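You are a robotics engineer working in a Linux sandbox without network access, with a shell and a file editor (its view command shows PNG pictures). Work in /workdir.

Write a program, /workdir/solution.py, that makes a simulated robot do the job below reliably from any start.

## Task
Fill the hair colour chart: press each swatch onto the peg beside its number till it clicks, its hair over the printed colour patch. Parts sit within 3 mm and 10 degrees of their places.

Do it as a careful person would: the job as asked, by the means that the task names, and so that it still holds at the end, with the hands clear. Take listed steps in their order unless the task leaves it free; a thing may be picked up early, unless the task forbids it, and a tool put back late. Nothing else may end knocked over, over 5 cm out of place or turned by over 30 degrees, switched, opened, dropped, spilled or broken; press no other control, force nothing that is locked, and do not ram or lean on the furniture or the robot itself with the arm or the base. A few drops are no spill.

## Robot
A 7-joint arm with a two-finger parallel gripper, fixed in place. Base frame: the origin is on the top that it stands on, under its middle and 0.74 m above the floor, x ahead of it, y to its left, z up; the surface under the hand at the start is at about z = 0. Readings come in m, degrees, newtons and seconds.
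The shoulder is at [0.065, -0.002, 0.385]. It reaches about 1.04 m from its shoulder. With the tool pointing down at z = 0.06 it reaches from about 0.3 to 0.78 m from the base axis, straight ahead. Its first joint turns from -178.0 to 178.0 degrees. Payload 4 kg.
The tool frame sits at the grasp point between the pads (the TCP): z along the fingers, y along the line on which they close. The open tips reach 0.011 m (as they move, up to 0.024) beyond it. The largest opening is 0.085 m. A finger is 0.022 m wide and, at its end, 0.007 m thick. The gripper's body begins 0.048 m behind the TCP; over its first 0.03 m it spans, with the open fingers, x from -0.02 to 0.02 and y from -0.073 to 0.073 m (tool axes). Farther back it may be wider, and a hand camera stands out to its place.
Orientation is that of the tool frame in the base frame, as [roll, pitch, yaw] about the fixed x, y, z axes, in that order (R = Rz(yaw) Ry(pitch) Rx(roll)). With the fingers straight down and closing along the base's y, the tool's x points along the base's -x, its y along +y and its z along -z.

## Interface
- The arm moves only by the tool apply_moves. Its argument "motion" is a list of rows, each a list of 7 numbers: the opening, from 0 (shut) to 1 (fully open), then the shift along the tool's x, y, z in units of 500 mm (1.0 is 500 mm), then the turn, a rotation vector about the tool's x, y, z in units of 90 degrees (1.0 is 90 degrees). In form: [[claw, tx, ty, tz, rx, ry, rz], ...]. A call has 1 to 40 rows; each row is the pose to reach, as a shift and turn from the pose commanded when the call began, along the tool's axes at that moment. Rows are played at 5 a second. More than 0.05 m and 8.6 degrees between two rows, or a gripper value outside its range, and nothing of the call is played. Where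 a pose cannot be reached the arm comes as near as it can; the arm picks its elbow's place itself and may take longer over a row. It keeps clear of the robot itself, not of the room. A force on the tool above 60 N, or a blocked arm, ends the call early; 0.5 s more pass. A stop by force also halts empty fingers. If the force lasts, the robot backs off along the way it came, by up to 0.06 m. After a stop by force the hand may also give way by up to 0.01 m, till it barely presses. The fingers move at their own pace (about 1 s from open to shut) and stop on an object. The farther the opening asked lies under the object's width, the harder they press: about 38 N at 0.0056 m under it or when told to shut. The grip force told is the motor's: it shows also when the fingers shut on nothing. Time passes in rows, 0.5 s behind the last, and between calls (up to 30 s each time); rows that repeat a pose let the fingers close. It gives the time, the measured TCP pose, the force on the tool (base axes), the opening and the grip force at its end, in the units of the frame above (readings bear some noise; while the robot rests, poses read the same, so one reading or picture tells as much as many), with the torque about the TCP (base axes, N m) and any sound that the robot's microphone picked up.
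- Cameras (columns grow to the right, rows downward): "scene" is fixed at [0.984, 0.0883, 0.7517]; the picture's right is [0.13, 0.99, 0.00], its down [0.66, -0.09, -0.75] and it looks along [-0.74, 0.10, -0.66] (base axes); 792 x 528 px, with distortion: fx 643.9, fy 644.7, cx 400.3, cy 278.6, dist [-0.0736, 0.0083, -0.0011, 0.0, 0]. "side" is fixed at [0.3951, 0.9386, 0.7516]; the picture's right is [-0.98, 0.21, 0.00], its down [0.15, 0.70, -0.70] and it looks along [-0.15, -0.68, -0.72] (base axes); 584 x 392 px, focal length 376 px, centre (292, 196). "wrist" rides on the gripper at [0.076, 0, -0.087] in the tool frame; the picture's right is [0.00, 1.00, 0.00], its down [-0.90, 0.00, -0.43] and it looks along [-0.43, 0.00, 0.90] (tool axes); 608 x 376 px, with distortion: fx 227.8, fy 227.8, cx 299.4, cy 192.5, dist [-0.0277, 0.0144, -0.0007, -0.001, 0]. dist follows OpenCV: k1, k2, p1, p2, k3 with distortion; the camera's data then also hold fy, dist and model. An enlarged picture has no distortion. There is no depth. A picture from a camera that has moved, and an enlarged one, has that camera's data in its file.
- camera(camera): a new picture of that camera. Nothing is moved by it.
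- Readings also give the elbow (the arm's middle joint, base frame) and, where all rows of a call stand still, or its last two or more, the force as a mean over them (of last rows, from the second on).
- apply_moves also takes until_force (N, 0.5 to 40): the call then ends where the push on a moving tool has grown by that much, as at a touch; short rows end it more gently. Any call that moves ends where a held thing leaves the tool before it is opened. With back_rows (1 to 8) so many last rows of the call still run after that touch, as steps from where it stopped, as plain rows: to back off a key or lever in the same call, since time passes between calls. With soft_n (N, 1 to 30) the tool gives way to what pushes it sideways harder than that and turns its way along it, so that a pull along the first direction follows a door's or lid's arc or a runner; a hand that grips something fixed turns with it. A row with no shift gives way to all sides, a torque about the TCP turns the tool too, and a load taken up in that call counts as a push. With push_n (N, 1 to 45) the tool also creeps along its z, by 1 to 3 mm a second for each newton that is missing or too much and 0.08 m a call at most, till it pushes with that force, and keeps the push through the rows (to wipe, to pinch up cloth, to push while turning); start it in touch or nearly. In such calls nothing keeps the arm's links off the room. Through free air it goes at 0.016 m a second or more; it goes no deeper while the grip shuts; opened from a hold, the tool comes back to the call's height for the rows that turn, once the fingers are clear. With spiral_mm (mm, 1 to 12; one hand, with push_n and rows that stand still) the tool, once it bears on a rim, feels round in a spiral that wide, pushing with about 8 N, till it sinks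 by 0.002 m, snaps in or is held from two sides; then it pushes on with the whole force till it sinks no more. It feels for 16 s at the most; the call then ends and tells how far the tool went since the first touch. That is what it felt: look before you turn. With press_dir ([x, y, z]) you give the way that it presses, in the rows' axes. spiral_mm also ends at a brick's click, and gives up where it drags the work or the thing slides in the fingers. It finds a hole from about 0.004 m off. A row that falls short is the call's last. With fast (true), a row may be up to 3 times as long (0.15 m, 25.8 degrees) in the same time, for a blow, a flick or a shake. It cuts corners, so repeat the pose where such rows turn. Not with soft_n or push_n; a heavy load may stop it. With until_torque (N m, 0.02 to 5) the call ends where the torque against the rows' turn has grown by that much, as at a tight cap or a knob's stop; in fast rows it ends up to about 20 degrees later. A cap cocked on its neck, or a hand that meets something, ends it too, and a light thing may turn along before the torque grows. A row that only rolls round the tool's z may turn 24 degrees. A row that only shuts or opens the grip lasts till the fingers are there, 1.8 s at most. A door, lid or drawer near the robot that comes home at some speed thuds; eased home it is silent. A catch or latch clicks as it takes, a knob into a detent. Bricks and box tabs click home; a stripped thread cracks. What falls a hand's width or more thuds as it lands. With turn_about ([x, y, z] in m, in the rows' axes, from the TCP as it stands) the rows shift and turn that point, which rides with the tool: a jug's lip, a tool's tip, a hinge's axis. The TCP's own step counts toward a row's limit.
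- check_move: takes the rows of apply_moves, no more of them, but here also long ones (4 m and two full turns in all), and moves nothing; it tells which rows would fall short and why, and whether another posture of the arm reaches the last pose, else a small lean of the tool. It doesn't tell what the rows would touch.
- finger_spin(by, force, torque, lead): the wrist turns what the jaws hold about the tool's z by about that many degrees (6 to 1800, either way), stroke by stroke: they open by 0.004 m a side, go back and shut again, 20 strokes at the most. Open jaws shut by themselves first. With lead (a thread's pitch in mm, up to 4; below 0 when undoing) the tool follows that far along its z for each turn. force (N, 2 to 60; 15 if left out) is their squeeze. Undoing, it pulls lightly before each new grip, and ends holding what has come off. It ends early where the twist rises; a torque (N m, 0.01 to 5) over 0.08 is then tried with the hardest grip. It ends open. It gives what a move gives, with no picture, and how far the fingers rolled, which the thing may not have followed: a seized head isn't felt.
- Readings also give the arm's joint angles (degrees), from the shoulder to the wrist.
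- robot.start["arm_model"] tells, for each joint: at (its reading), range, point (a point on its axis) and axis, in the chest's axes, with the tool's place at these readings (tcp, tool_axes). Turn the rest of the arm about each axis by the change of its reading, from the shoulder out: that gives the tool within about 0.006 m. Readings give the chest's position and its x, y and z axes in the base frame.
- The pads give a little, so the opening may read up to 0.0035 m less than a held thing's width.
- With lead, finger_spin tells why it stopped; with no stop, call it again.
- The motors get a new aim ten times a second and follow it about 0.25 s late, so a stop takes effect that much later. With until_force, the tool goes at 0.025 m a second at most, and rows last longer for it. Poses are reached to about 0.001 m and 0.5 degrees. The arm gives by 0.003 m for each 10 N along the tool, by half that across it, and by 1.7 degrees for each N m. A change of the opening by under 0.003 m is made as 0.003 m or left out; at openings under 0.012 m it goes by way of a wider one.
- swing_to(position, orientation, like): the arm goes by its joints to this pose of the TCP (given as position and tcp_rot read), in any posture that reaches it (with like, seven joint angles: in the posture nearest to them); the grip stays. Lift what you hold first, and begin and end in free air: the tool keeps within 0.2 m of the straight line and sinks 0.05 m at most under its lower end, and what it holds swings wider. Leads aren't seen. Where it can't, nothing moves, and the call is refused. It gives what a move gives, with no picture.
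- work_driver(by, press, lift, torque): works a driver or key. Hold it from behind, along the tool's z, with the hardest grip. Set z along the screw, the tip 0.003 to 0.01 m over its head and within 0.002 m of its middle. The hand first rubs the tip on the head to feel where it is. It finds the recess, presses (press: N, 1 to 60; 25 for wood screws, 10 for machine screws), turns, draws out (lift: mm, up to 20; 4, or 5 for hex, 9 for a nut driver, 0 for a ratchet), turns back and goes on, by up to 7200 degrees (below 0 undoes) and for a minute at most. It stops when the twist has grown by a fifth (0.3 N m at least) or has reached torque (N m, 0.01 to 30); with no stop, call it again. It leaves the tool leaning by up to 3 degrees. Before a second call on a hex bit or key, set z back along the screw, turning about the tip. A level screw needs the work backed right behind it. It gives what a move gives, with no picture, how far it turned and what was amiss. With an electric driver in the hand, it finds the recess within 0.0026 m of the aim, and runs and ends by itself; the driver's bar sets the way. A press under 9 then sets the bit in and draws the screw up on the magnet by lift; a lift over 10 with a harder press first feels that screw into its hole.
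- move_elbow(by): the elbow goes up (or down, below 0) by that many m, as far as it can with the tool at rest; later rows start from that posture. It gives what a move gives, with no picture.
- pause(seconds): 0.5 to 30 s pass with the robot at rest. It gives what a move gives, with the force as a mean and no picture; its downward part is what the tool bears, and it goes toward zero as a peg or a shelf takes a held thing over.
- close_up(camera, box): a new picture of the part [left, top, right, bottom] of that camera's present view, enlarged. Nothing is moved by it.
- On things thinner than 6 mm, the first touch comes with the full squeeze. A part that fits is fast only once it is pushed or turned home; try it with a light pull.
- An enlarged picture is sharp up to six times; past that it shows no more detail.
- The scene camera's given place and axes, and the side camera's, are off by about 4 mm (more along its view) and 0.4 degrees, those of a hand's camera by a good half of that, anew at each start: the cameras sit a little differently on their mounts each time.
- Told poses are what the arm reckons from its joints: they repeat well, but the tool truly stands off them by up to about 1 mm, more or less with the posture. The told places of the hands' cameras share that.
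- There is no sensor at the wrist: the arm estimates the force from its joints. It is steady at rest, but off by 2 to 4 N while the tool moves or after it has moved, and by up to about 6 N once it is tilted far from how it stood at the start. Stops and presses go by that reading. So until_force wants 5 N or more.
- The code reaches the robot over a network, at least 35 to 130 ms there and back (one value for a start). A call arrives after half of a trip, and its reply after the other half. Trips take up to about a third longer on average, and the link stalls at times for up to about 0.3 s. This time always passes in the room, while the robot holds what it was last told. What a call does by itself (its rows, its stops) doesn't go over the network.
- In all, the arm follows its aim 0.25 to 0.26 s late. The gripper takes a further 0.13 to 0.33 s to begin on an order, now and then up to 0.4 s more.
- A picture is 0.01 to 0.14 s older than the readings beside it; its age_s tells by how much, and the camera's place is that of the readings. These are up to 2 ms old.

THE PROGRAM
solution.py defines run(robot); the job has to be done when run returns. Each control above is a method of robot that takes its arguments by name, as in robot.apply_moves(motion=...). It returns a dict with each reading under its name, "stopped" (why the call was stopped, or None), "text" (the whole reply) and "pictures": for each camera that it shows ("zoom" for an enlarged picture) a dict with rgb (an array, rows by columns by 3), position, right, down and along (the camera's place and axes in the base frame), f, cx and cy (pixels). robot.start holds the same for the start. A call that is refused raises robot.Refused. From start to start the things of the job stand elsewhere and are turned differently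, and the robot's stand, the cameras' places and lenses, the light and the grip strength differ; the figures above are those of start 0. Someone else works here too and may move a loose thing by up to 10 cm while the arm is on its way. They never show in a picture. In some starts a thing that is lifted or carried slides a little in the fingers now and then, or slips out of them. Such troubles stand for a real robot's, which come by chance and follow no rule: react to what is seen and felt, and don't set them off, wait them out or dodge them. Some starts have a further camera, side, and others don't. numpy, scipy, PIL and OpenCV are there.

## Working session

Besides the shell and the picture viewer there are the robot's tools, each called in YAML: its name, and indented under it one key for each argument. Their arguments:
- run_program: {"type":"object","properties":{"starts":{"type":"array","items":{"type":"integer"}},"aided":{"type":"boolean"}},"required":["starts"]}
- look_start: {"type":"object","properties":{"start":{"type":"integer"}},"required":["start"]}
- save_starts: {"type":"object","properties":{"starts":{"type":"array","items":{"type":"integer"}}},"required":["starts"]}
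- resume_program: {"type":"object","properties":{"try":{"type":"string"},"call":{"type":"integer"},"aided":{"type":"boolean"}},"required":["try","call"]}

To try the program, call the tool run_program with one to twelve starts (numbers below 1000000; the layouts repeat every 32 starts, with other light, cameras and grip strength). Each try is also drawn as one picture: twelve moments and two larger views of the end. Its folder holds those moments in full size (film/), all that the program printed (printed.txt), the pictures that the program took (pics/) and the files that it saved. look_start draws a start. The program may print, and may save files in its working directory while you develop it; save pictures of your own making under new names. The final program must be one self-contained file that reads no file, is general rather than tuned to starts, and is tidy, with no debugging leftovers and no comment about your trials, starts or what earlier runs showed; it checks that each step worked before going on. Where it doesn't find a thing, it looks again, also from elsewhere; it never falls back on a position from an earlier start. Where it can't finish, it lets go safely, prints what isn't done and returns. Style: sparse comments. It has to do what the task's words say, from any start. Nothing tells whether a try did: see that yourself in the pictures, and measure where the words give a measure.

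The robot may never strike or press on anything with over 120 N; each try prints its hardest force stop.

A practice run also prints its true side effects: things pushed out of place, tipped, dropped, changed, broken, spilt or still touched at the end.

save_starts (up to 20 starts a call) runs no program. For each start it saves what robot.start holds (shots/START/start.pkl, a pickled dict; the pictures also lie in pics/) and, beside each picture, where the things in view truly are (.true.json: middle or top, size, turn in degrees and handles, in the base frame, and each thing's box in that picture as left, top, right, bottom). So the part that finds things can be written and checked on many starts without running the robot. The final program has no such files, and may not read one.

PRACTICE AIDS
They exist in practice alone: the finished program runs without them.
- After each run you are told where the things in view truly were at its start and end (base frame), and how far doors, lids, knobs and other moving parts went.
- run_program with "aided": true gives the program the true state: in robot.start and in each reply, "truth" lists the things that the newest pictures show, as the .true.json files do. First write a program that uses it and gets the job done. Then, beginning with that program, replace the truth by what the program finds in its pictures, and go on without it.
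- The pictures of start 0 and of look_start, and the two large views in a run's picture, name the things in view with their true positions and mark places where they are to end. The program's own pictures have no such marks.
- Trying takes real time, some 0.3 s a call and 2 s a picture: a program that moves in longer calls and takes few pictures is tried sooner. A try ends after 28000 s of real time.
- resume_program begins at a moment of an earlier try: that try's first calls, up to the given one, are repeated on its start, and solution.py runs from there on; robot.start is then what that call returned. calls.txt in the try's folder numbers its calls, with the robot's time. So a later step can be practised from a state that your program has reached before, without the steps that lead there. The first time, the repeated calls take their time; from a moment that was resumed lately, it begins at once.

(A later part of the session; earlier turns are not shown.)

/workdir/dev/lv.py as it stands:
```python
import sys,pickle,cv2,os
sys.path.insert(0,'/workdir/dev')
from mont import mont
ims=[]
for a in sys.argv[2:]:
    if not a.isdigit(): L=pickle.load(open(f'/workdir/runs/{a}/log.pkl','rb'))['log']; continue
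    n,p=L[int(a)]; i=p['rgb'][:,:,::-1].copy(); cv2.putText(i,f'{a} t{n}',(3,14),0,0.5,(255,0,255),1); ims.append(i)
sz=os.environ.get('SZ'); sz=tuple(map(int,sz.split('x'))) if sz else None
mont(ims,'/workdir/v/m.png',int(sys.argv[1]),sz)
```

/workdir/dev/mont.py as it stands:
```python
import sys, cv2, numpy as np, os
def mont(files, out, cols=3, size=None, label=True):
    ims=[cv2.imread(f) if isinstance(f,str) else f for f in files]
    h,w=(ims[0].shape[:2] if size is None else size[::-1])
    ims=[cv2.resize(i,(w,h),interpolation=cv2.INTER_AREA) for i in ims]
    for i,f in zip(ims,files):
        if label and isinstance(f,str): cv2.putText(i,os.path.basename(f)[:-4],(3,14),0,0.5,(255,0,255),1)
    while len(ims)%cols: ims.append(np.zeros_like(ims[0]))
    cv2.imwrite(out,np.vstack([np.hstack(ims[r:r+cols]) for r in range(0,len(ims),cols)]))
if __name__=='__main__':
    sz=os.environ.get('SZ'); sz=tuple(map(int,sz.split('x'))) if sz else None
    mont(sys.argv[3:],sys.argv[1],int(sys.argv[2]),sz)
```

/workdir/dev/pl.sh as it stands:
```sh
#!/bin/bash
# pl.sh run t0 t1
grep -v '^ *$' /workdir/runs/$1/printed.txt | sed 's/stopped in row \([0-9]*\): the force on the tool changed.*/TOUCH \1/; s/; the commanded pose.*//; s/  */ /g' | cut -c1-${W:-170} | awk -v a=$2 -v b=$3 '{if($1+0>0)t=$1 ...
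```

run_program:
  starts: [1,14,20,6,7,9,16,17]

```text
start 1: the program ran to its end; ended at 368 s after 279 calls; force stops 0; side effects: none; picture: runs/016_start1/film.png
truly, at the start (base frame, m): black hair swatch middle [0.383, -0.058, 0.016], turned 158.0 degrees; chestnut hair swatch middle [0.386, 0.054, 0.016], turned 90.0 degrees; ash hair swatch middle [0.431, 0.557, 0.015], turned 80.0 degrees; golden hair swatch middle [0.386, 0.111, 0.016], turned 95.0 degrees; blonde hair swatch middle [0.417, 0.702, 0.015], turned 144.0 degrees; cherry hair swatch middle [0.304, 0.514, 0.016], turned -170.0 degrees; copper hair swatch middle [0.296, 0.567, 0.016], turned 93.0 degrees; honey hair swatch middle [0.246, 0.06, 0.015], turned 104.0 degrees; slate hair swatch middle [0.273, -0.002, 0.016], turned 133.0 degrees; silver hair swatch middle [0.274, 0.621, 0.016], turned -47.0 degrees; rose hair swatch middle [0.296, -0.056, 0.016], turned 98.0 degrees; violet hair swatch middle [0.296, 0.109, 0.016], turned 88.0 degrees; navy hair swatch middle [0.386, 0.623, 0.016], turned 95.0 degrees; lagoon hair swatch middle [0.36, -0.002, 0.016], turned 91.0 degrees; moss hair swatch middle [0.296, 0.679, 0.016], turned 95.0 degrees; hair colour chart middle [0.345, 0.31, 0.019], turned 90.0 degrees
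truly, at the end (base frame, m): black hair swatch middle [0.383, -0.058, 0.016], turned 158.0 degrees; chestnut hair swatch middle [0.292, 0.237, 0.03], turned 90.0 degrees; ash hair swatch middle [0.431, 0.557, 0.015], turned 80.0 degrees; golden hair swatch middle [0.386, 0.111, 0.016], turned 95.0 degrees; blonde hair swatch middle [0.292, 0.417, 0.03], turned 90.0 degrees; cherry hair swatch middle [0.304, 0.514, 0.016], turned -170.0 degrees; copper hair swatch middle [0.296, 0.567, 0.016], turned 93.0 degrees; honey hair swatch middle [0.246, 0.06, 0.015], turned 104.0 degrees; slate hair swatch middle [0.273, -0.002, 0.016], turned 133.0 degrees; silver hair swatch middle [0.35, 0.417, 0.03], turned 90.0 degrees; rose hair swatch middle [0.296, -0.056, 0.016], turned 98.0 degrees; violet hair swatch middle [0.296, 0.109, 0.016], turned 88.0 degrees; navy hair swatch middle [0.408, 0.297, 0.03], turned 90.0 degrees; lagoon hair swatch middle [0.36, -0.002, 0.016], turned 91.0 degrees; moss hair swatch middle [0.296, 0.68, 0.016], turned 95.0 degrees; hair colour chart middle [0.345, 0.31, 0.019], turned 90.0 degrees
                                                                                                                                                                                                                                                                                                                                                                                                                                                                                                                                                                                                                                                                                                                                                                                                                                                                                                                                                                                                                                                                                                                                                                                                                                                                                                         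                                                                                                                                                                                                                                                                                                                                                                                                                                                                                                                                                                                                                                                                                                                                                                                                                                                                                                                                     
SUMMARY t 368.4 snaps 4 swings 1 peak 39 left ['1', '7', '8', '26', '34', '39', '45', '52', '57', '71', '75'] ['4 dropped@61', '4 laid head195', '4 laid head135', '4 laid hair45', '4 OK@166', '48 dropped@183', '48 OK@212', '10 dropped@224', '10 OK@252', '63 dropped@265', '63 laid head195', '63 laid head135', '63 laid hair45', '63 OK@367']

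start 14: the program ran to its end; ended at 429 s after 291 calls; force stops 0; side effects: none; picture: runs/016_start14/film.png
truly, at the start (base frame, m): black hair swatch middle [0.459, -0.085, 0.011], turned 153.0 degrees; chestnut hair swatch middle [0.392, 0.053, 0.016], turned -20.0 degrees; ash hair swatch middle [0.386, 0.564, 0.016], turned 85.0 degrees; golden hair swatch middle [0.386, 0.111, 0.016], turned 95.0 degrees; blonde hair swatch middle [0.393, 0.698, 0.016], turned 121.0 degrees; cherry hair swatch middle [0.386, 0.511, 0.016], turned 94.0 degrees; copper hair swatch middle [0.253, 0.548, 0.016], turned -11.0 degrees; honey hair swatch middle [0.249, 0.051, 0.016], turned 23.0 degrees; slate hair swatch middle [0.296, -0.002, 0.016], turned 89.0 degrees; silver hair swatch middle [0.296, 0.62, 0.016], turned 82.0 degrees; rose hair swatch middle [0.276, -0.052, 0.016], turned 71.0 degrees; violet hair swatch middle [0.296, 0.109, 0.016], turned 88.0 degrees; navy hair swatch middle [0.374, 0.628, 0.016], turned -86.0 degrees; lagoon hair swatch middle [0.388, -0.009, 0.016], turned -107.0 degrees; moss hair swatch middle [0.232, 0.679, 0.013], turned -64.0 degrees; staff t-shirt middle [0.494, -0.239, 0.05], its own corners (two of the hem, then the upper outer ends) [[0.451, -0.338, 0.006], [0.469, -0.306, 0.005], [0.534, -0.336, 0.035], [0.519, -0.335, 0.008]], the middle of its top edge [0.516, -0.18, 0.082], 12% lying open
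truly, at the end (base frame, m): black hair swatch middle [0.459, -0.085, 0.011], turned 153.0 degrees; chestnut hair swatch middle [0.392, 0.053, 0.016], turned -20.0 degrees; ash hair swatch middle [0.292, 0.297, 0.03], turned 89.0 degrees; golden hair swatch middle [0.386, 0.111, 0.016], turned 95.0 degrees; blonde hair swatch middle [0.393, 0.698, 0.016], turned 121.0 degrees; cherry hair swatch middle [0.386, 0.511, 0.016], turned 94.0 degrees; copper hair swatch middle [0.35, 0.237, 0.03], turned 90.0 degrees; honey hair swatch middle [0.35, 0.297, 0.03], turned 90.0 degrees; slate hair swatch middle [0.296, -0.002, 0.016], turned 89.0 degrees; silver hair swatch middle [0.296, 0.62, 0.016], turned 82.0 degrees; rose hair swatch middle [0.276, -0.052, 0.016], turned 71.0 degrees; violet hair swatch middle [0.296, 0.109, 0.016], turned 88.0 degrees; navy hair swatch middle [0.374, 0.628, 0.016], turned -86.0 degrees; lagoon hair swatch middle [0.388, -0.009, 0.016], turned -107.0 degrees; moss hair swatch middle [0.232, 0.679, 0.013], turned -64.0 degrees; hair colour chart middle [0.345, 0.31, 0.019], turned 90.0 degrees
                                                                                                                                                                                                                                                                                                                                                                                                                                                                                                                                                                                                                                                                                                                                                                                                                                                                                                                                                                                                                                                                                                                                                                                                                                                                                                     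                                                                                                                                                                                                                                                                                                                                                                                                                                                                                                                                                                                                                                                                                                                                                                                                                                                                    
SUMMARY t 428.9 snaps 3 swings 3 peak 44 left ['1', '4', '8', '10', '26', '45', '48', '52', '57', '63', '71', '75'] ['7 dropped@62', '7 OK@91', '39 dropped@109', '39 laid faces180', '39@192: stopped in row 6: the held thing left the tool; the commande', '39 laid head195', '39 laid head135', '39 laid hair45', '39 OK@298', '34 dropped@318', '34 laid head195', '34 laid head135', '34 laid hair45', '34 OK@427']

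start 20: the program ran to its end; ended at 389 s after 273 calls; force stops 0; side effects: none; picture: runs/016_start20/film.png
truly, at the start (base frame, m): black hair swatch middle [0.197, -0.207, 0.016], turned 48.0 degrees; chestnut hair swatch middle [0.316, -0.175, 0.014], turned -119.0 degrees; ash hair swatch middle [0.685, 0.182, 0.012], turned 167.0 degrees; golden hair swatch middle [0.316, -0.088, 0.016], turned 50.0 degrees; blonde hair swatch middle [0.718, 0.313, 0.016], turned 48.0 degrees; cherry hair swatch middle [0.599, 0.195, 0.016], turned 49.0 degrees; copper hair swatch middle [0.575, 0.298, 0.016], turned 48.0 degrees; honey hair swatch middle [0.211, -0.07, 0.016], turned 179.0 degrees; slate hair swatch middle [0.172, -0.105, 0.016], turned 44.0 degrees; silver hair swatch middle [0.578, 0.376, 0.015], turned -70.0 degrees; rose hair swatch middle [0.142, -0.145, 0.016], turned 5.0 degrees; violet hair swatch middle [0.251, -0.026, 0.016], turned 43.0 degrees; navy hair swatch middle [0.678, 0.274, 0.016], turned 50.0 degrees; lagoon hair swatch middle [0.237, -0.167, 0.016], turned 50.0 degrees; moss hair swatch middle [0.654, 0.377, 0.016], turned 50.0 degrees; hair colour chart middle [0.428, 0.081, 0.019], turned 45.0 degrees
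truly, at the end (base frame, m): black hair swatch middle [0.197, -0.207, 0.016], turned 48.0 degrees; chestnut hair swatch middle [0.338, 0.068, 0.03], turned 45.0 degrees; ash hair swatch middle [0.685, 0.182, 0.012], turned 166.0 degrees; golden hair swatch middle [0.316, -0.088, 0.016], turned 50.0 degrees; blonde hair swatch middle [0.718, 0.313, 0.016], turned 48.0 degrees; cherry hair swatch middle [0.599, 0.195, 0.016], turned 49.0 degrees; copper hair swatch middle [0.574, 0.297, 0.016], turned 45.0 degrees; honey hair swatch middle [0.422, 0.069, 0.03], turned 45.0 degrees; slate hair swatch middle [0.173, -0.105, 0.016], turned 44.0 degrees; silver hair swatch middle [0.507, 0.154, 0.03], turned 45.0 degrees; rose hair swatch middle [0.142, -0.145, 0.016], turned 5.0 degrees; violet hair swatch middle [0.251, -0.026, 0.016], turned 43.0 degrees; navy hair swatch middle [0.678, 0.274, 0.016], turned 50.0 degrees; lagoon hair swatch middle [0.237, -0.167, 0.016], turned 50.0 degrees; moss hair swatch middle [0.655, 0.377, 0.016], turned 50.0 degrees; hair colour chart middle [0.428, 0.081, 0.019], turned 45.0 degrees
                                                                                                                                                                                                                                                                                                                                                                                                                                                                                                                                                                                                                                                                                                                                                                                                                                                                                                                                                                                                                                                                                                                                                                                                                                                                                                      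                                                                                                                                                                                                                                                                                                                                                                                                                                                                                                                                                                                                                                                                                                                                                                                                                                                      
SUMMARY t 389.3 snaps 3 swings 3 peak 45 left ['1', '7', '8', '10', '26', '34', '45', '52', '57', '63', '71', '75'] ['48 dropped@62', '48 laid hair45', '48 OK@142', '4 stopped in row 8: the held thing left the tool; ', '4 laid head195', '4 laid head135', '4 laid hair45', '4@237: stopped in row 16: the held thing left the tool; the command', '4 OK@272', '39 dropped@294', '39 laid head135', '39 laid hair45', '39 OK@388']

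start 6: the program ran to its end; ended at 476 s after 346 calls; force stops 0; side effects: none; picture: runs/016_start6/film.png
truly, at the start (base frame, m): black hair swatch middle [0.453, -0.032, 0.013], turned 35.0 degrees; chestnut hair swatch middle [0.452, 0.051, 0.014], turned 116.0 degrees; ash hair swatch middle [0.307, 0.548, 0.016], turned -134.0 degrees; golden hair swatch middle [0.388, 0.109, 0.016], turned -170.0 degrees; blonde hair swatch middle [0.458, 0.695, 0.012], turned -44.0 degrees; cherry hair swatch middle [0.421, 0.506, 0.016], turned 61.0 degrees; copper hair swatch middle [0.227, 0.575, 0.012], turned -145.0 degrees; honey hair swatch middle [0.296, 0.055, 0.016], turned 95.0 degrees; slate hair swatch middle [0.296, -0.002, 0.016], turned 89.0 degrees; silver hair swatch middle [0.296, 0.62, 0.016], turned 82.0 degrees; rose hair swatch middle [0.288, -0.056, 0.016], turned -119.0 degrees; violet hair swatch middle [0.296, 0.109, 0.016], turned 88.0 degrees; navy hair swatch middle [0.386, 0.623, 0.016], turned 95.0 degrees; lagoon hair swatch middle [0.386, -0.001, 0.016], turned 95.0 degrees; moss hair swatch middle [0.296, 0.679, 0.016], turned 95.0 degrees
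truly, at the end (base frame, m): black hair swatch middle [0.453, -0.032, 0.013], turned 35.0 degrees; chestnut hair swatch middle [0.452, 0.051, 0.014], turned 116.0 degrees; ash hair swatch middle [0.307, 0.548, 0.016], turned -134.0 degrees; golden hair swatch middle [0.292, 0.357, 0.03], turned 90.0 degrees; blonde hair swatch middle [0.292, 0.417, 0.03], turned 90.0 degrees; cherry hair swatch middle [0.421, 0.506, 0.016], turned 61.0 degrees; copper hair swatch middle [0.227, 0.575, 0.011], turned -145.0 degrees; honey hair swatch middle [0.296, 0.055, 0.016], turned 95.0 degrees; slate hair swatch middle [0.296, -0.002, 0.016], turned 89.0 degrees; silver hair swatch middle [0.296, 0.62, 0.016], turned 82.0 degrees; rose hair swatch middle [0.408, 0.177, 0.03], turned 90.0 degrees; violet hair swatch middle [0.296, 0.109, 0.016], turned 88.0 degrees; navy hair swatch middle [0.386, 0.623, 0.016], turned 95.0 degrees; lagoon hair swatch middle [0.386, -0.001, 0.016], turned 95.0 degrees; moss hair swatch middle [0.296, 0.68, 0.016], turned 95.0 degrees; hair colour chart middle [0.345, 0.31, 0.019], turned 90.0 degrees
                                                                                                                                                                                                                                                                                                                                                                                                                                                                                                                                                                                                                                                                                                                                                                                                                                                                                                                                                                                                                                                                                                                                                                                                                                                                                                       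                                                                                                                                                                                                                                                                                                                                                                                                                                                                                                                                                                                                                                                                                                                                                                                                      
SUMMARY t 475.9 snaps 3 swings 4 peak 44 left ['1', '4', '7', '26', '34', '39', '45', '48', '57', '63', '71', '75'] ['52 dropped@63', '52 laid hair180', '52 laid head135', '52 laid hair45', '52 OK@174', '8 dropped@191', '8 laid faces180', '8@252: stopped in row 1: the held thing left the tool; the commande', '8 OK@284', '10 dropped@300', '10@334: the hand touched something', '10@383: the hand has no room round it', '10 laid faces120', '10 laid hair45', '10 OK@474']

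start 7: the program ran to its end; ended at 312 s after 225 calls; force stops 0; side effects: none; picture: runs/016_start7/film.png
truly, at the start (base frame, m): black hair swatch middle [0.375, -0.017, 0.016], turned -168.0 degrees; chestnut hair swatch middle [0.491, 0.125, 0.008], turned 132.0 degrees; ash hair swatch middle [0.386, 0.614, 0.016], turned 85.0 degrees; golden hair swatch middle [0.386, 0.161, 0.016], turned 95.0 degrees; blonde hair swatch middle [0.436, 0.738, 0.016], turned 144.0 degrees; cherry hair swatch middle [0.386, 0.561, 0.016], turned 94.0 degrees; copper hair swatch middle [0.296, 0.617, 0.016], turned 93.0 degrees; honey hair swatch middle [0.295, 0.104, 0.016], turned 25.0 degrees; slate hair swatch middle [0.296, 0.048, 0.016], turned 89.0 degrees; silver hair swatch middle [0.296, 0.67, 0.016], turned 82.0 degrees; rose hair swatch middle [0.311, -0.005, 0.016], turned -174.0 degrees; violet hair swatch middle [0.296, 0.159, 0.016], turned 88.0 degrees; navy hair swatch middle [0.386, 0.673, 0.016], turned 95.0 degrees; lagoon hair swatch middle [0.445, 0.053, 0.014], turned -76.0 degrees; moss hair swatch middle [0.286, 0.729, 0.016], turned -79.0 degrees; hair colour chart middle [0.345, 0.36, 0.019], turned 90.0 degrees
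truly, at the end (base frame, m): black hair swatch middle [0.375, -0.016, 0.016], turned -168.0 degrees; chestnut hair swatch middle [0.491, 0.125, 0.008], turned 132.0 degrees; ash hair swatch middle [0.386, 0.615, 0.016], turned 85.0 degrees; golden hair swatch middle [0.386, 0.161, 0.016], turned 95.0 degrees; blonde hair swatch middle [0.436, 0.738, 0.016], turned 144.0 degrees; cherry hair swatch middle [0.35, 0.227, 0.03], turned 90.0 degrees; copper hair swatch middle [0.296, 0.617, 0.016], turned 93.0 degrees; honey hair swatch middle [0.295, 0.104, 0.016], turned 25.0 degrees; slate hair swatch middle [0.296, 0.048, 0.016], turned 89.0 degrees; silver hair swatch middle [0.296, 0.67, 0.016], turned 82.0 degrees; rose hair swatch middle [0.312, -0.005, 0.016], turned -174.0 degrees; violet hair swatch middle [0.296, 0.159, 0.016], turned 88.0 degrees; navy hair swatch middle [0.386, 0.673, 0.016], turned 95.0 degrees; lagoon hair swatch middle [0.408, 0.407, 0.03], turned 90.0 degrees; moss hair swatch middle [0.408, 0.467, 0.03], turned 90.0 degrees; hair colour chart middle [0.345, 0.36, 0.019], turned 90.0 degrees
                                                                                                                                                                                                                                                                                                                                                                                                                                                                                                                                                                                                                                                                                                                                                                                                                                                                                                                                                                                                                                                                                                                                                                                                                                                                                                       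                                                                                                                                                                                                                                                                                                                                                                                                                                                                                                                                                                                                                                                                                                                                                                                                                                                                                                                                                                                                                    
SUMMARY t 311.6 snaps 3 swings 0 peak 47 left ['1', '4', '7', '8', '10', '34', '39', '45', '48', '52', '57', '63'] ['71 dropped@67', '71 OK@102', '26 dropped@117', '26 OK@150', '75 dropped@168', '75 laid ends270', '75 laid faces45', '75 laid hair45', '75 OK@310']

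start 9: the program ran to its end; ended at 346 s after 258 calls; force stops 0; side effects: none; picture: runs/016_start9/film.png
truly, at the start (base frame, m): black hair swatch middle [0.327, -0.102, 0.016], turned -122.0 degrees; chestnut hair swatch middle [0.379, 0.002, 0.016], turned -98.0 degrees; ash hair swatch middle [0.386, 0.514, 0.016], turned 85.0 degrees; golden hair swatch middle [0.367, 0.049, 0.016], turned 108.0 degrees; blonde hair swatch middle [0.327, 0.643, 0.016], turned -67.0 degrees; cherry hair swatch middle [0.358, 0.46, 0.016], turned 136.0 degrees; copper hair swatch middle [0.296, 0.517, 0.016], turned 93.0 degrees; honey hair swatch middle [0.231, 0.008, 0.012], turned 136.0 degrees; slate hair swatch middle [0.296, -0.052, 0.016], turned 89.0 degrees; silver hair swatch middle [0.275, 0.556, 0.016], turned 88.0 degrees; rose hair swatch middle [0.232, -0.116, 0.011], turned -12.0 degrees; violet hair swatch middle [0.296, 0.059, 0.016], turned 88.0 degrees; navy hair swatch middle [0.386, 0.573, 0.016], turned 95.0 degrees; lagoon hair swatch middle [0.386, -0.051, 0.016], turned 95.0 degrees; moss hair swatch middle [0.261, 0.629, 0.016], turned 107.0 degrees
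truly, at the end (base frame, m): black hair swatch middle [0.292, 0.127, 0.03], turned 90.0 degrees; chestnut hair swatch middle [0.379, 0.002, 0.016], turned -98.0 degrees; ash hair swatch middle [0.386, 0.514, 0.016], turned 85.0 degrees; golden hair swatch middle [0.367, 0.049, 0.016], turned 108.0 degrees; blonde hair swatch middle [0.327, 0.643, 0.016], turned -67.0 degrees; cherry hair swatch middle [0.35, 0.127, 0.03], turned 90.0 degrees; copper hair swatch middle [0.296, 0.517, 0.016], turned 93.0 degrees; honey hair swatch middle [0.231, 0.007, 0.012], turned 136.0 degrees; slate hair swatch middle [0.296, -0.052, 0.016], turned 89.0 degrees; silver hair swatch middle [0.275, 0.556, 0.016], turned 88.0 degrees; rose hair swatch middle [0.232, -0.116, 0.011], turned -12.0 degrees; violet hair swatch middle [0.408, 0.187, 0.03], turned 90.0 degrees; navy hair swatch middle [0.386, 0.573, 0.016], turned 95.0 degrees; lagoon hair swatch middle [0.386, -0.051, 0.016], turned 95.0 degrees; moss hair swatch middle [0.261, 0.629, 0.016], turned 107.0 degrees; hair colour chart middle [0.345, 0.26, 0.019], turned 90.0 degrees
                                                                                                                                                                                                                                                                                                                                                                                                                                                                                                                                                                                                                                                                                                                                                                                                                                                                                                                                                                                                                                                                                                                                                                                                                                                                                                     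                                                                                                                                                                                                                                                                                                                                                                                                                                                                                                                                                                                                                                                                                                                                                                                                                                                                                                                                             
SUMMARY t 345.9 snaps 3 swings 2 peak 33 left ['4', '7', '8', '10', '34', '39', '45', '48', '52', '63', '71', '75'] ['26 dropped@62', '26 laid head135', '26 laid hair45', '26 OK@146', '1 dropped@167', '1@201: the hand has no room round it', '1 laid ends225', '1 laid faces45', '1 laid hair45', '1 OK@300', '57 dropped@317', '57 OK@345']

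start 16: the program ran to its end; ended at 323 s after 272 calls; force stops 0; side effects: none; picture: runs/016_start16/film.png
truly, at the start (base frame, m): black hair swatch middle [0.41, -0.168, 0.012], turned 124.0 degrees; chestnut hair swatch middle [0.336, -0.046, 0.016], turned 90.0 degrees; ash hair swatch middle [0.336, 0.464, 0.016], turned 85.0 degrees; golden hair swatch middle [0.401, -0.025, 0.014], turned 131.0 degrees; blonde hair swatch middle [0.336, 0.579, 0.016], turned 93.0 degrees; cherry hair swatch middle [0.336, 0.411, 0.016], turned 94.0 degrees; copper hair swatch middle [0.249, 0.46, 0.016], turned -17.0 degrees; honey hair swatch middle [0.18, -0.062, 0.008], turned 165.0 degrees; slate hair swatch middle [0.26, -0.1, 0.016], turned 138.0 degrees; silver hair swatch middle [0.217, 0.527, 0.016], turned 169.0 degrees; rose hair swatch middle [0.209, -0.168, 0.016], turned -171.0 degrees; violet hair swatch middle [0.246, 0.009, 0.016], turned 88.0 degrees; navy hair swatch middle [0.394, 0.519, 0.016], turned -172.0 degrees; lagoon hair swatch middle [0.329, -0.158, 0.016], turned 37.0 degrees; moss hair swatch middle [0.246, 0.579, 0.016], turned 95.0 degrees; hair colour chart middle [0.295, 0.21, 0.019], turned 90.0 degrees
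truly, at the end (base frame, m): black hair swatch middle [0.41, -0.168, 0.012], turned 124.0 degrees; chestnut hair swatch middle [0.336, -0.046, 0.016], turned 90.0 degrees; ash hair swatch middle [0.336, 0.464, 0.016], turned 85.0 degrees; golden hair swatch middle [0.242, 0.257, 0.03], turned 90.0 degrees; blonde hair swatch middle [0.336, 0.579, 0.016], turned 93.0 degrees; cherry hair swatch middle [0.336, 0.411, 0.016], turned 94.0 degrees; copper hair swatch middle [0.249, 0.46, 0.016], turned -17.0 degrees; honey hair swatch middle [0.18, -0.062, 0.008], turned 165.0 degrees; slate hair swatch middle [0.26, -0.1, 0.016], turned 138.0 degrees; silver hair swatch middle [0.217, 0.527, 0.016], turned 169.0 degrees; rose hair swatch middle [0.209, -0.168, 0.016], turned -171.0 degrees; violet hair swatch middle [0.246, 0.009, 0.016], turned 88.0 degrees; navy hair swatch middle [0.394, 0.519, 0.016], turned -171.0 degrees; lagoon hair swatch middle [0.358, 0.257, 0.03], turned 90.0 degrees; moss hair swatch middle [0.242, 0.635, 0.005], turned -103.0 degrees; guest towel middle [0.514, 0.79, 0.021], its own corners [[0.558, 0.742, 0.003], [0.499, 0.804, 0.006], [0.435, 0.89, 0.006], [0.462, 0.684, 0.005]], 35% lying open
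                                                                                                                                                                                                                                                                                                                                                                                                                                                                                                                                                                                                                                                                                                                                                                                                                                                                                                                                                                                                                                                                                                                                                                                                                                                                                                                                                                                                                                                                                                                                                                                                                                                                                                                                                                                                                                                                                                                                                                                                                                                                         
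SUMMARY t 323.4 snaps 2 swings 3 peak 37 left ['1', '4', '7', '10', '26', '34', '39', '45', '48', '52', '57', '63', '75'] ['71 stopped in row 9: the held thing left the tool;', '71 OK@98', '8 dropped@112', '8@130: stopped in row 4: the held thing left the tool; the commande', '8 laid head135', '8 laid hair45', '8 OK@219', '75 dropped@231', '75@260: the hand has no room round it', '75@285: the hand has no room round it', '75@307: the hand has no room round it', '75@322: the hand has no room round it']

start 17: the program ran to its end; ended at 343 s after 273 calls; force stops 0; side effects: none; picture: runs/016_start17/film.png
truly, at the start (base frame, m): black hair swatch middle [0.387, -0.185, 0.016], turned 110.0 degrees; chestnut hair swatch middle [0.391, -0.031, 0.016], turned 14.0 degrees; ash hair swatch middle [0.375, 0.444, 0.016], turned 68.0 degrees; golden hair swatch middle [0.487, 0.074, 0.008], turned 26.0 degrees; blonde hair swatch middle [0.336, 0.579, 0.016], turned 93.0 degrees; cherry hair swatch middle [0.313, 0.409, 0.016], turned 5.0 degrees; copper hair swatch middle [0.189, 0.444, 0.013], turned 59.0 degrees; honey hair swatch middle [0.246, -0.045, 0.016], turned 95.0 degrees; slate hair swatch middle [0.246, -0.102, 0.016], turned 89.0 degrees; silver hair swatch middle [0.246, 0.52, 0.016], turned 82.0 degrees; rose hair swatch middle [0.246, -0.156, 0.016], turned 98.0 degrees; violet hair swatch middle [0.246, 0.009, 0.016], turned 88.0 degrees; navy hair swatch middle [0.336, 0.523, 0.016], turned 95.0 degrees; lagoon hair swatch middle [0.336, -0.101, 0.016], turned 95.0 degrees; moss hair swatch middle [0.246, 0.579, 0.016], turned 95.0 degrees
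truly, at the end (base frame, m): black hair swatch middle [0.388, -0.185, 0.016], turned 110.0 degrees; chestnut hair swatch middle [0.391, -0.031, 0.016], turned 14.0 degrees; ash hair swatch middle [0.262, 0.235, 0.033], turned 167.0 degrees; golden hair swatch middle [0.242, 0.257, 0.03], turned 90.0 degrees; blonde hair swatch middle [0.336, 0.579, 0.016], turned 93.0 degrees; cherry hair swatch middle [0.314, 0.409, 0.016], turned 5.0 degrees; copper hair swatch middle [0.189, 0.444, 0.013], turned 59.0 degrees; honey hair swatch middle [0.246, -0.045, 0.016], turned 95.0 degrees; slate hair swatch middle [0.246, -0.102, 0.016], turned 89.0 degrees; silver hair swatch middle [0.3, 0.317, 0.03], turned 90.0 degrees; rose hair swatch middle [0.246, -0.156, 0.016], turned 98.0 degrees; violet hair swatch middle [0.246, 0.009, 0.016], turned 88.0 degrees; navy hair swatch middle [0.358, 0.197, 0.03], turned 90.0 degrees; lagoon hair swatch middle [0.336, -0.101, 0.016], turned 95.0 degrees; moss hair swatch middle [0.246, 0.579, 0.016], turned 95.0 degrees; hair colour chart middle [0.295, 0.21, 0.019], turned 90.0 degrees
                                                                                                                                                                                                                                                                                                                                                                                                                                                                                                                                                                                                                                                                                                                                                                                                                                                                                                                                                                                                                                                                                                                                                                                                                                                                                                        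                                                                                                                                                                                                                                                                                                                                                                                                                                                                                                                                                                                                                                                                                                                                                                                                                                                                                                                        
SUMMARY t 342.8 snaps 3 swings 2 peak 46 left ['1', '4', '7', '10', '26', '34', '39', '45', '52', '57', '71', '75'] ['8 OK@82', '48 dropped@94', '48 OK@122', '7 dropped@136', '7@186: the jaws missed it', '7@245: the hand has no room round it', '7@273: the hand has no room round it', '7@297: the hand has no room round it', '63 dropped@313', '63 OK@342']
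```

```bash
cd /workdir; G='insert\|recover\|fit_sw'; W=170 dev/pl.sh 016_start16 232 262 | grep -v $G | head -20; echo;  W=170 dev/pl.sh 016_start17 137 246 | grep -v $G | head -50; echo;  W=170 dev/pl.sh 016_start6 301 336 | grep -v $G | head -20
```

```text
 232.0 grip -> 0.0 F[0.2, 0.5, 0.4]
 232.0 search 75
#49  233.4 observe 75 -> h0.07 75 48 34
#50  233.4 pick 75
 236.1 swing [ 38. 45. -57. 85. 39. 71. 87.] [ 73. 32. 6. 87. -4. 61. 113.] [0.2347, 0.4686, 0.2803] 239.6 None
#51  246.3 observe 75 -> h0.055 75 [230.9 637.7 18.6] tilt162.3 yaw-12.8
#52  246.3 observe 75 -> h0.022 75 [234.9 636.9 26.9] tilt147.1 yaw-13.7
#53  248.3 observe -> h0.05 
#54 #55  251.4 observe -> h0.05 
#56 #57  254.6 observe -> h0.05 
#58 #59  257.7 observe -> h0.05 
#60 #61  260.3 observe -> h0.05 
#62 Swatch 75: the hand has no room round it
 260.3 pick 75

 137.2 grip -> 0.0 F[-3.1, -3.2, 0.0]
 137.2 search 7
#38  138.9 observe 7 -> h0.07 
#39 #40  143.6 observe 7 -> h0.13 
#41 #42  150.8 observe 7 -> h0.07 
#43  162.0 observe 7 -> h0.07 
#44  166.1 observe 7 -> h0.07 7 [246.4 227.5 35.2] tilt90.0 yaw-2.2
#45  170.2 observe 7 -> h0.07 7 [319. 201.7 48.3] tilt118.4 yaw-177.6
 170.2 pick 7
#46  175.8 observe 7 -> h0.055 
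 175.8 take 7 ('head', 135, 0, 180) cost 0 hold [13.2 0. -5.2] joints [ -5. 43. -27. 129. -8. 16. -27.]
 182.5 grip -> 0.0 F[-1.4, -0.7, -0.4]
 183.9 grip -> 0.0348 F[-1.3, -0.7, -0.4]
Swatch 7: the jaws missed it
 185.5 search 7
#47  187.2 observe 7 -> h0.07 
#48 #49  193.4 observe 7 -> h0.13 
#50 #51  203.3 observe 7 -> h0.07 
#52  215.1 observe 7 -> h0.07 7 [245.1 224.5 43.7] tilt90.0 yaw-7.5
#53  220.6 observe 7 -> h0.07 7 [242.5 235. 30.7] tilt84.5 yaw-2.4
 220.6 pick 7
#54  226.4 observe 7 -> h0.055 7 [245.9 228.6 35.2] tilt88.3 yaw-8.3
#55  226.4 observe 7 -> h0.022 7 [244.2 238.4 25.5] tilt100.2 yaw-9.9
#56  231.0 observe -> h0.05 
#57 #58  234.7 observe -> h0.05 
#59 #60  237.8 observe -> h0.05 
#61 #62  241.6 observe -> h0.05 
#63 #64  244.9 observe -> h0.05 
#65 Swatch 7: the hand has no room round it
 244.9 pick 7

 302.0 grip -> 0.0 F[1.4, 0.1, -1.6]
 302.0 search 10
#58  303.7 observe 10 -> h0.07 7 [318.3 537.4 8. ] tilt3.4 yaw136.2; 26 [407.4 514. 8.1] tilt3.4 yaw-29.0
#59 #60  307.9 observe 10 -> h0.13 7 48 63 26 75
#61 #62  312.3 observe 10 -> h0.07 7 10 26
#63  321.6 observe 10 -> h0.07 7 26 63
#64  325.1 observe 10 -> h0.07 10 [348. 498.4 13.2] tilt94.7 yaw-123.7; 7 [317.8 538.1 8. ] tilt3.4 yaw136.7
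 325.1 pick 10
#65  329.0 observe 10 -> h0.055 7 [318.5 537.9 8. ] tilt3.4 yaw136.3
 329.0 take 10 ('faces', 135, 0, 180) cost 25 hold [16.9 16.9 8. ] joints [ 71. 49. 9. 104. -1. 10. -6.]
 329.0 move [331.8 494.7 60.4] [0.0, -0.8, -0.3] 0.0268 TOUCH 8
 332.8 grip -> 0.0268 F[-0.1, -1.1, -0.8]
Swatch 10: the hand touched something
 333.9 search 10
#66  335.4 observe 10 -> h0.07 7 [318.4 537.8 8. ] tilt3.4 yaw136.3; 26 [407.7 514.5 8.1] tilt3.4 yaw-29.1
#67 
```

```bash
cd /workdir; SZ=500x310 python3 dev/lv.py 3 016_start16 51 52 016_start17 38 45 55 016_start6 62 64 65 66
```

```text
(no output)
```

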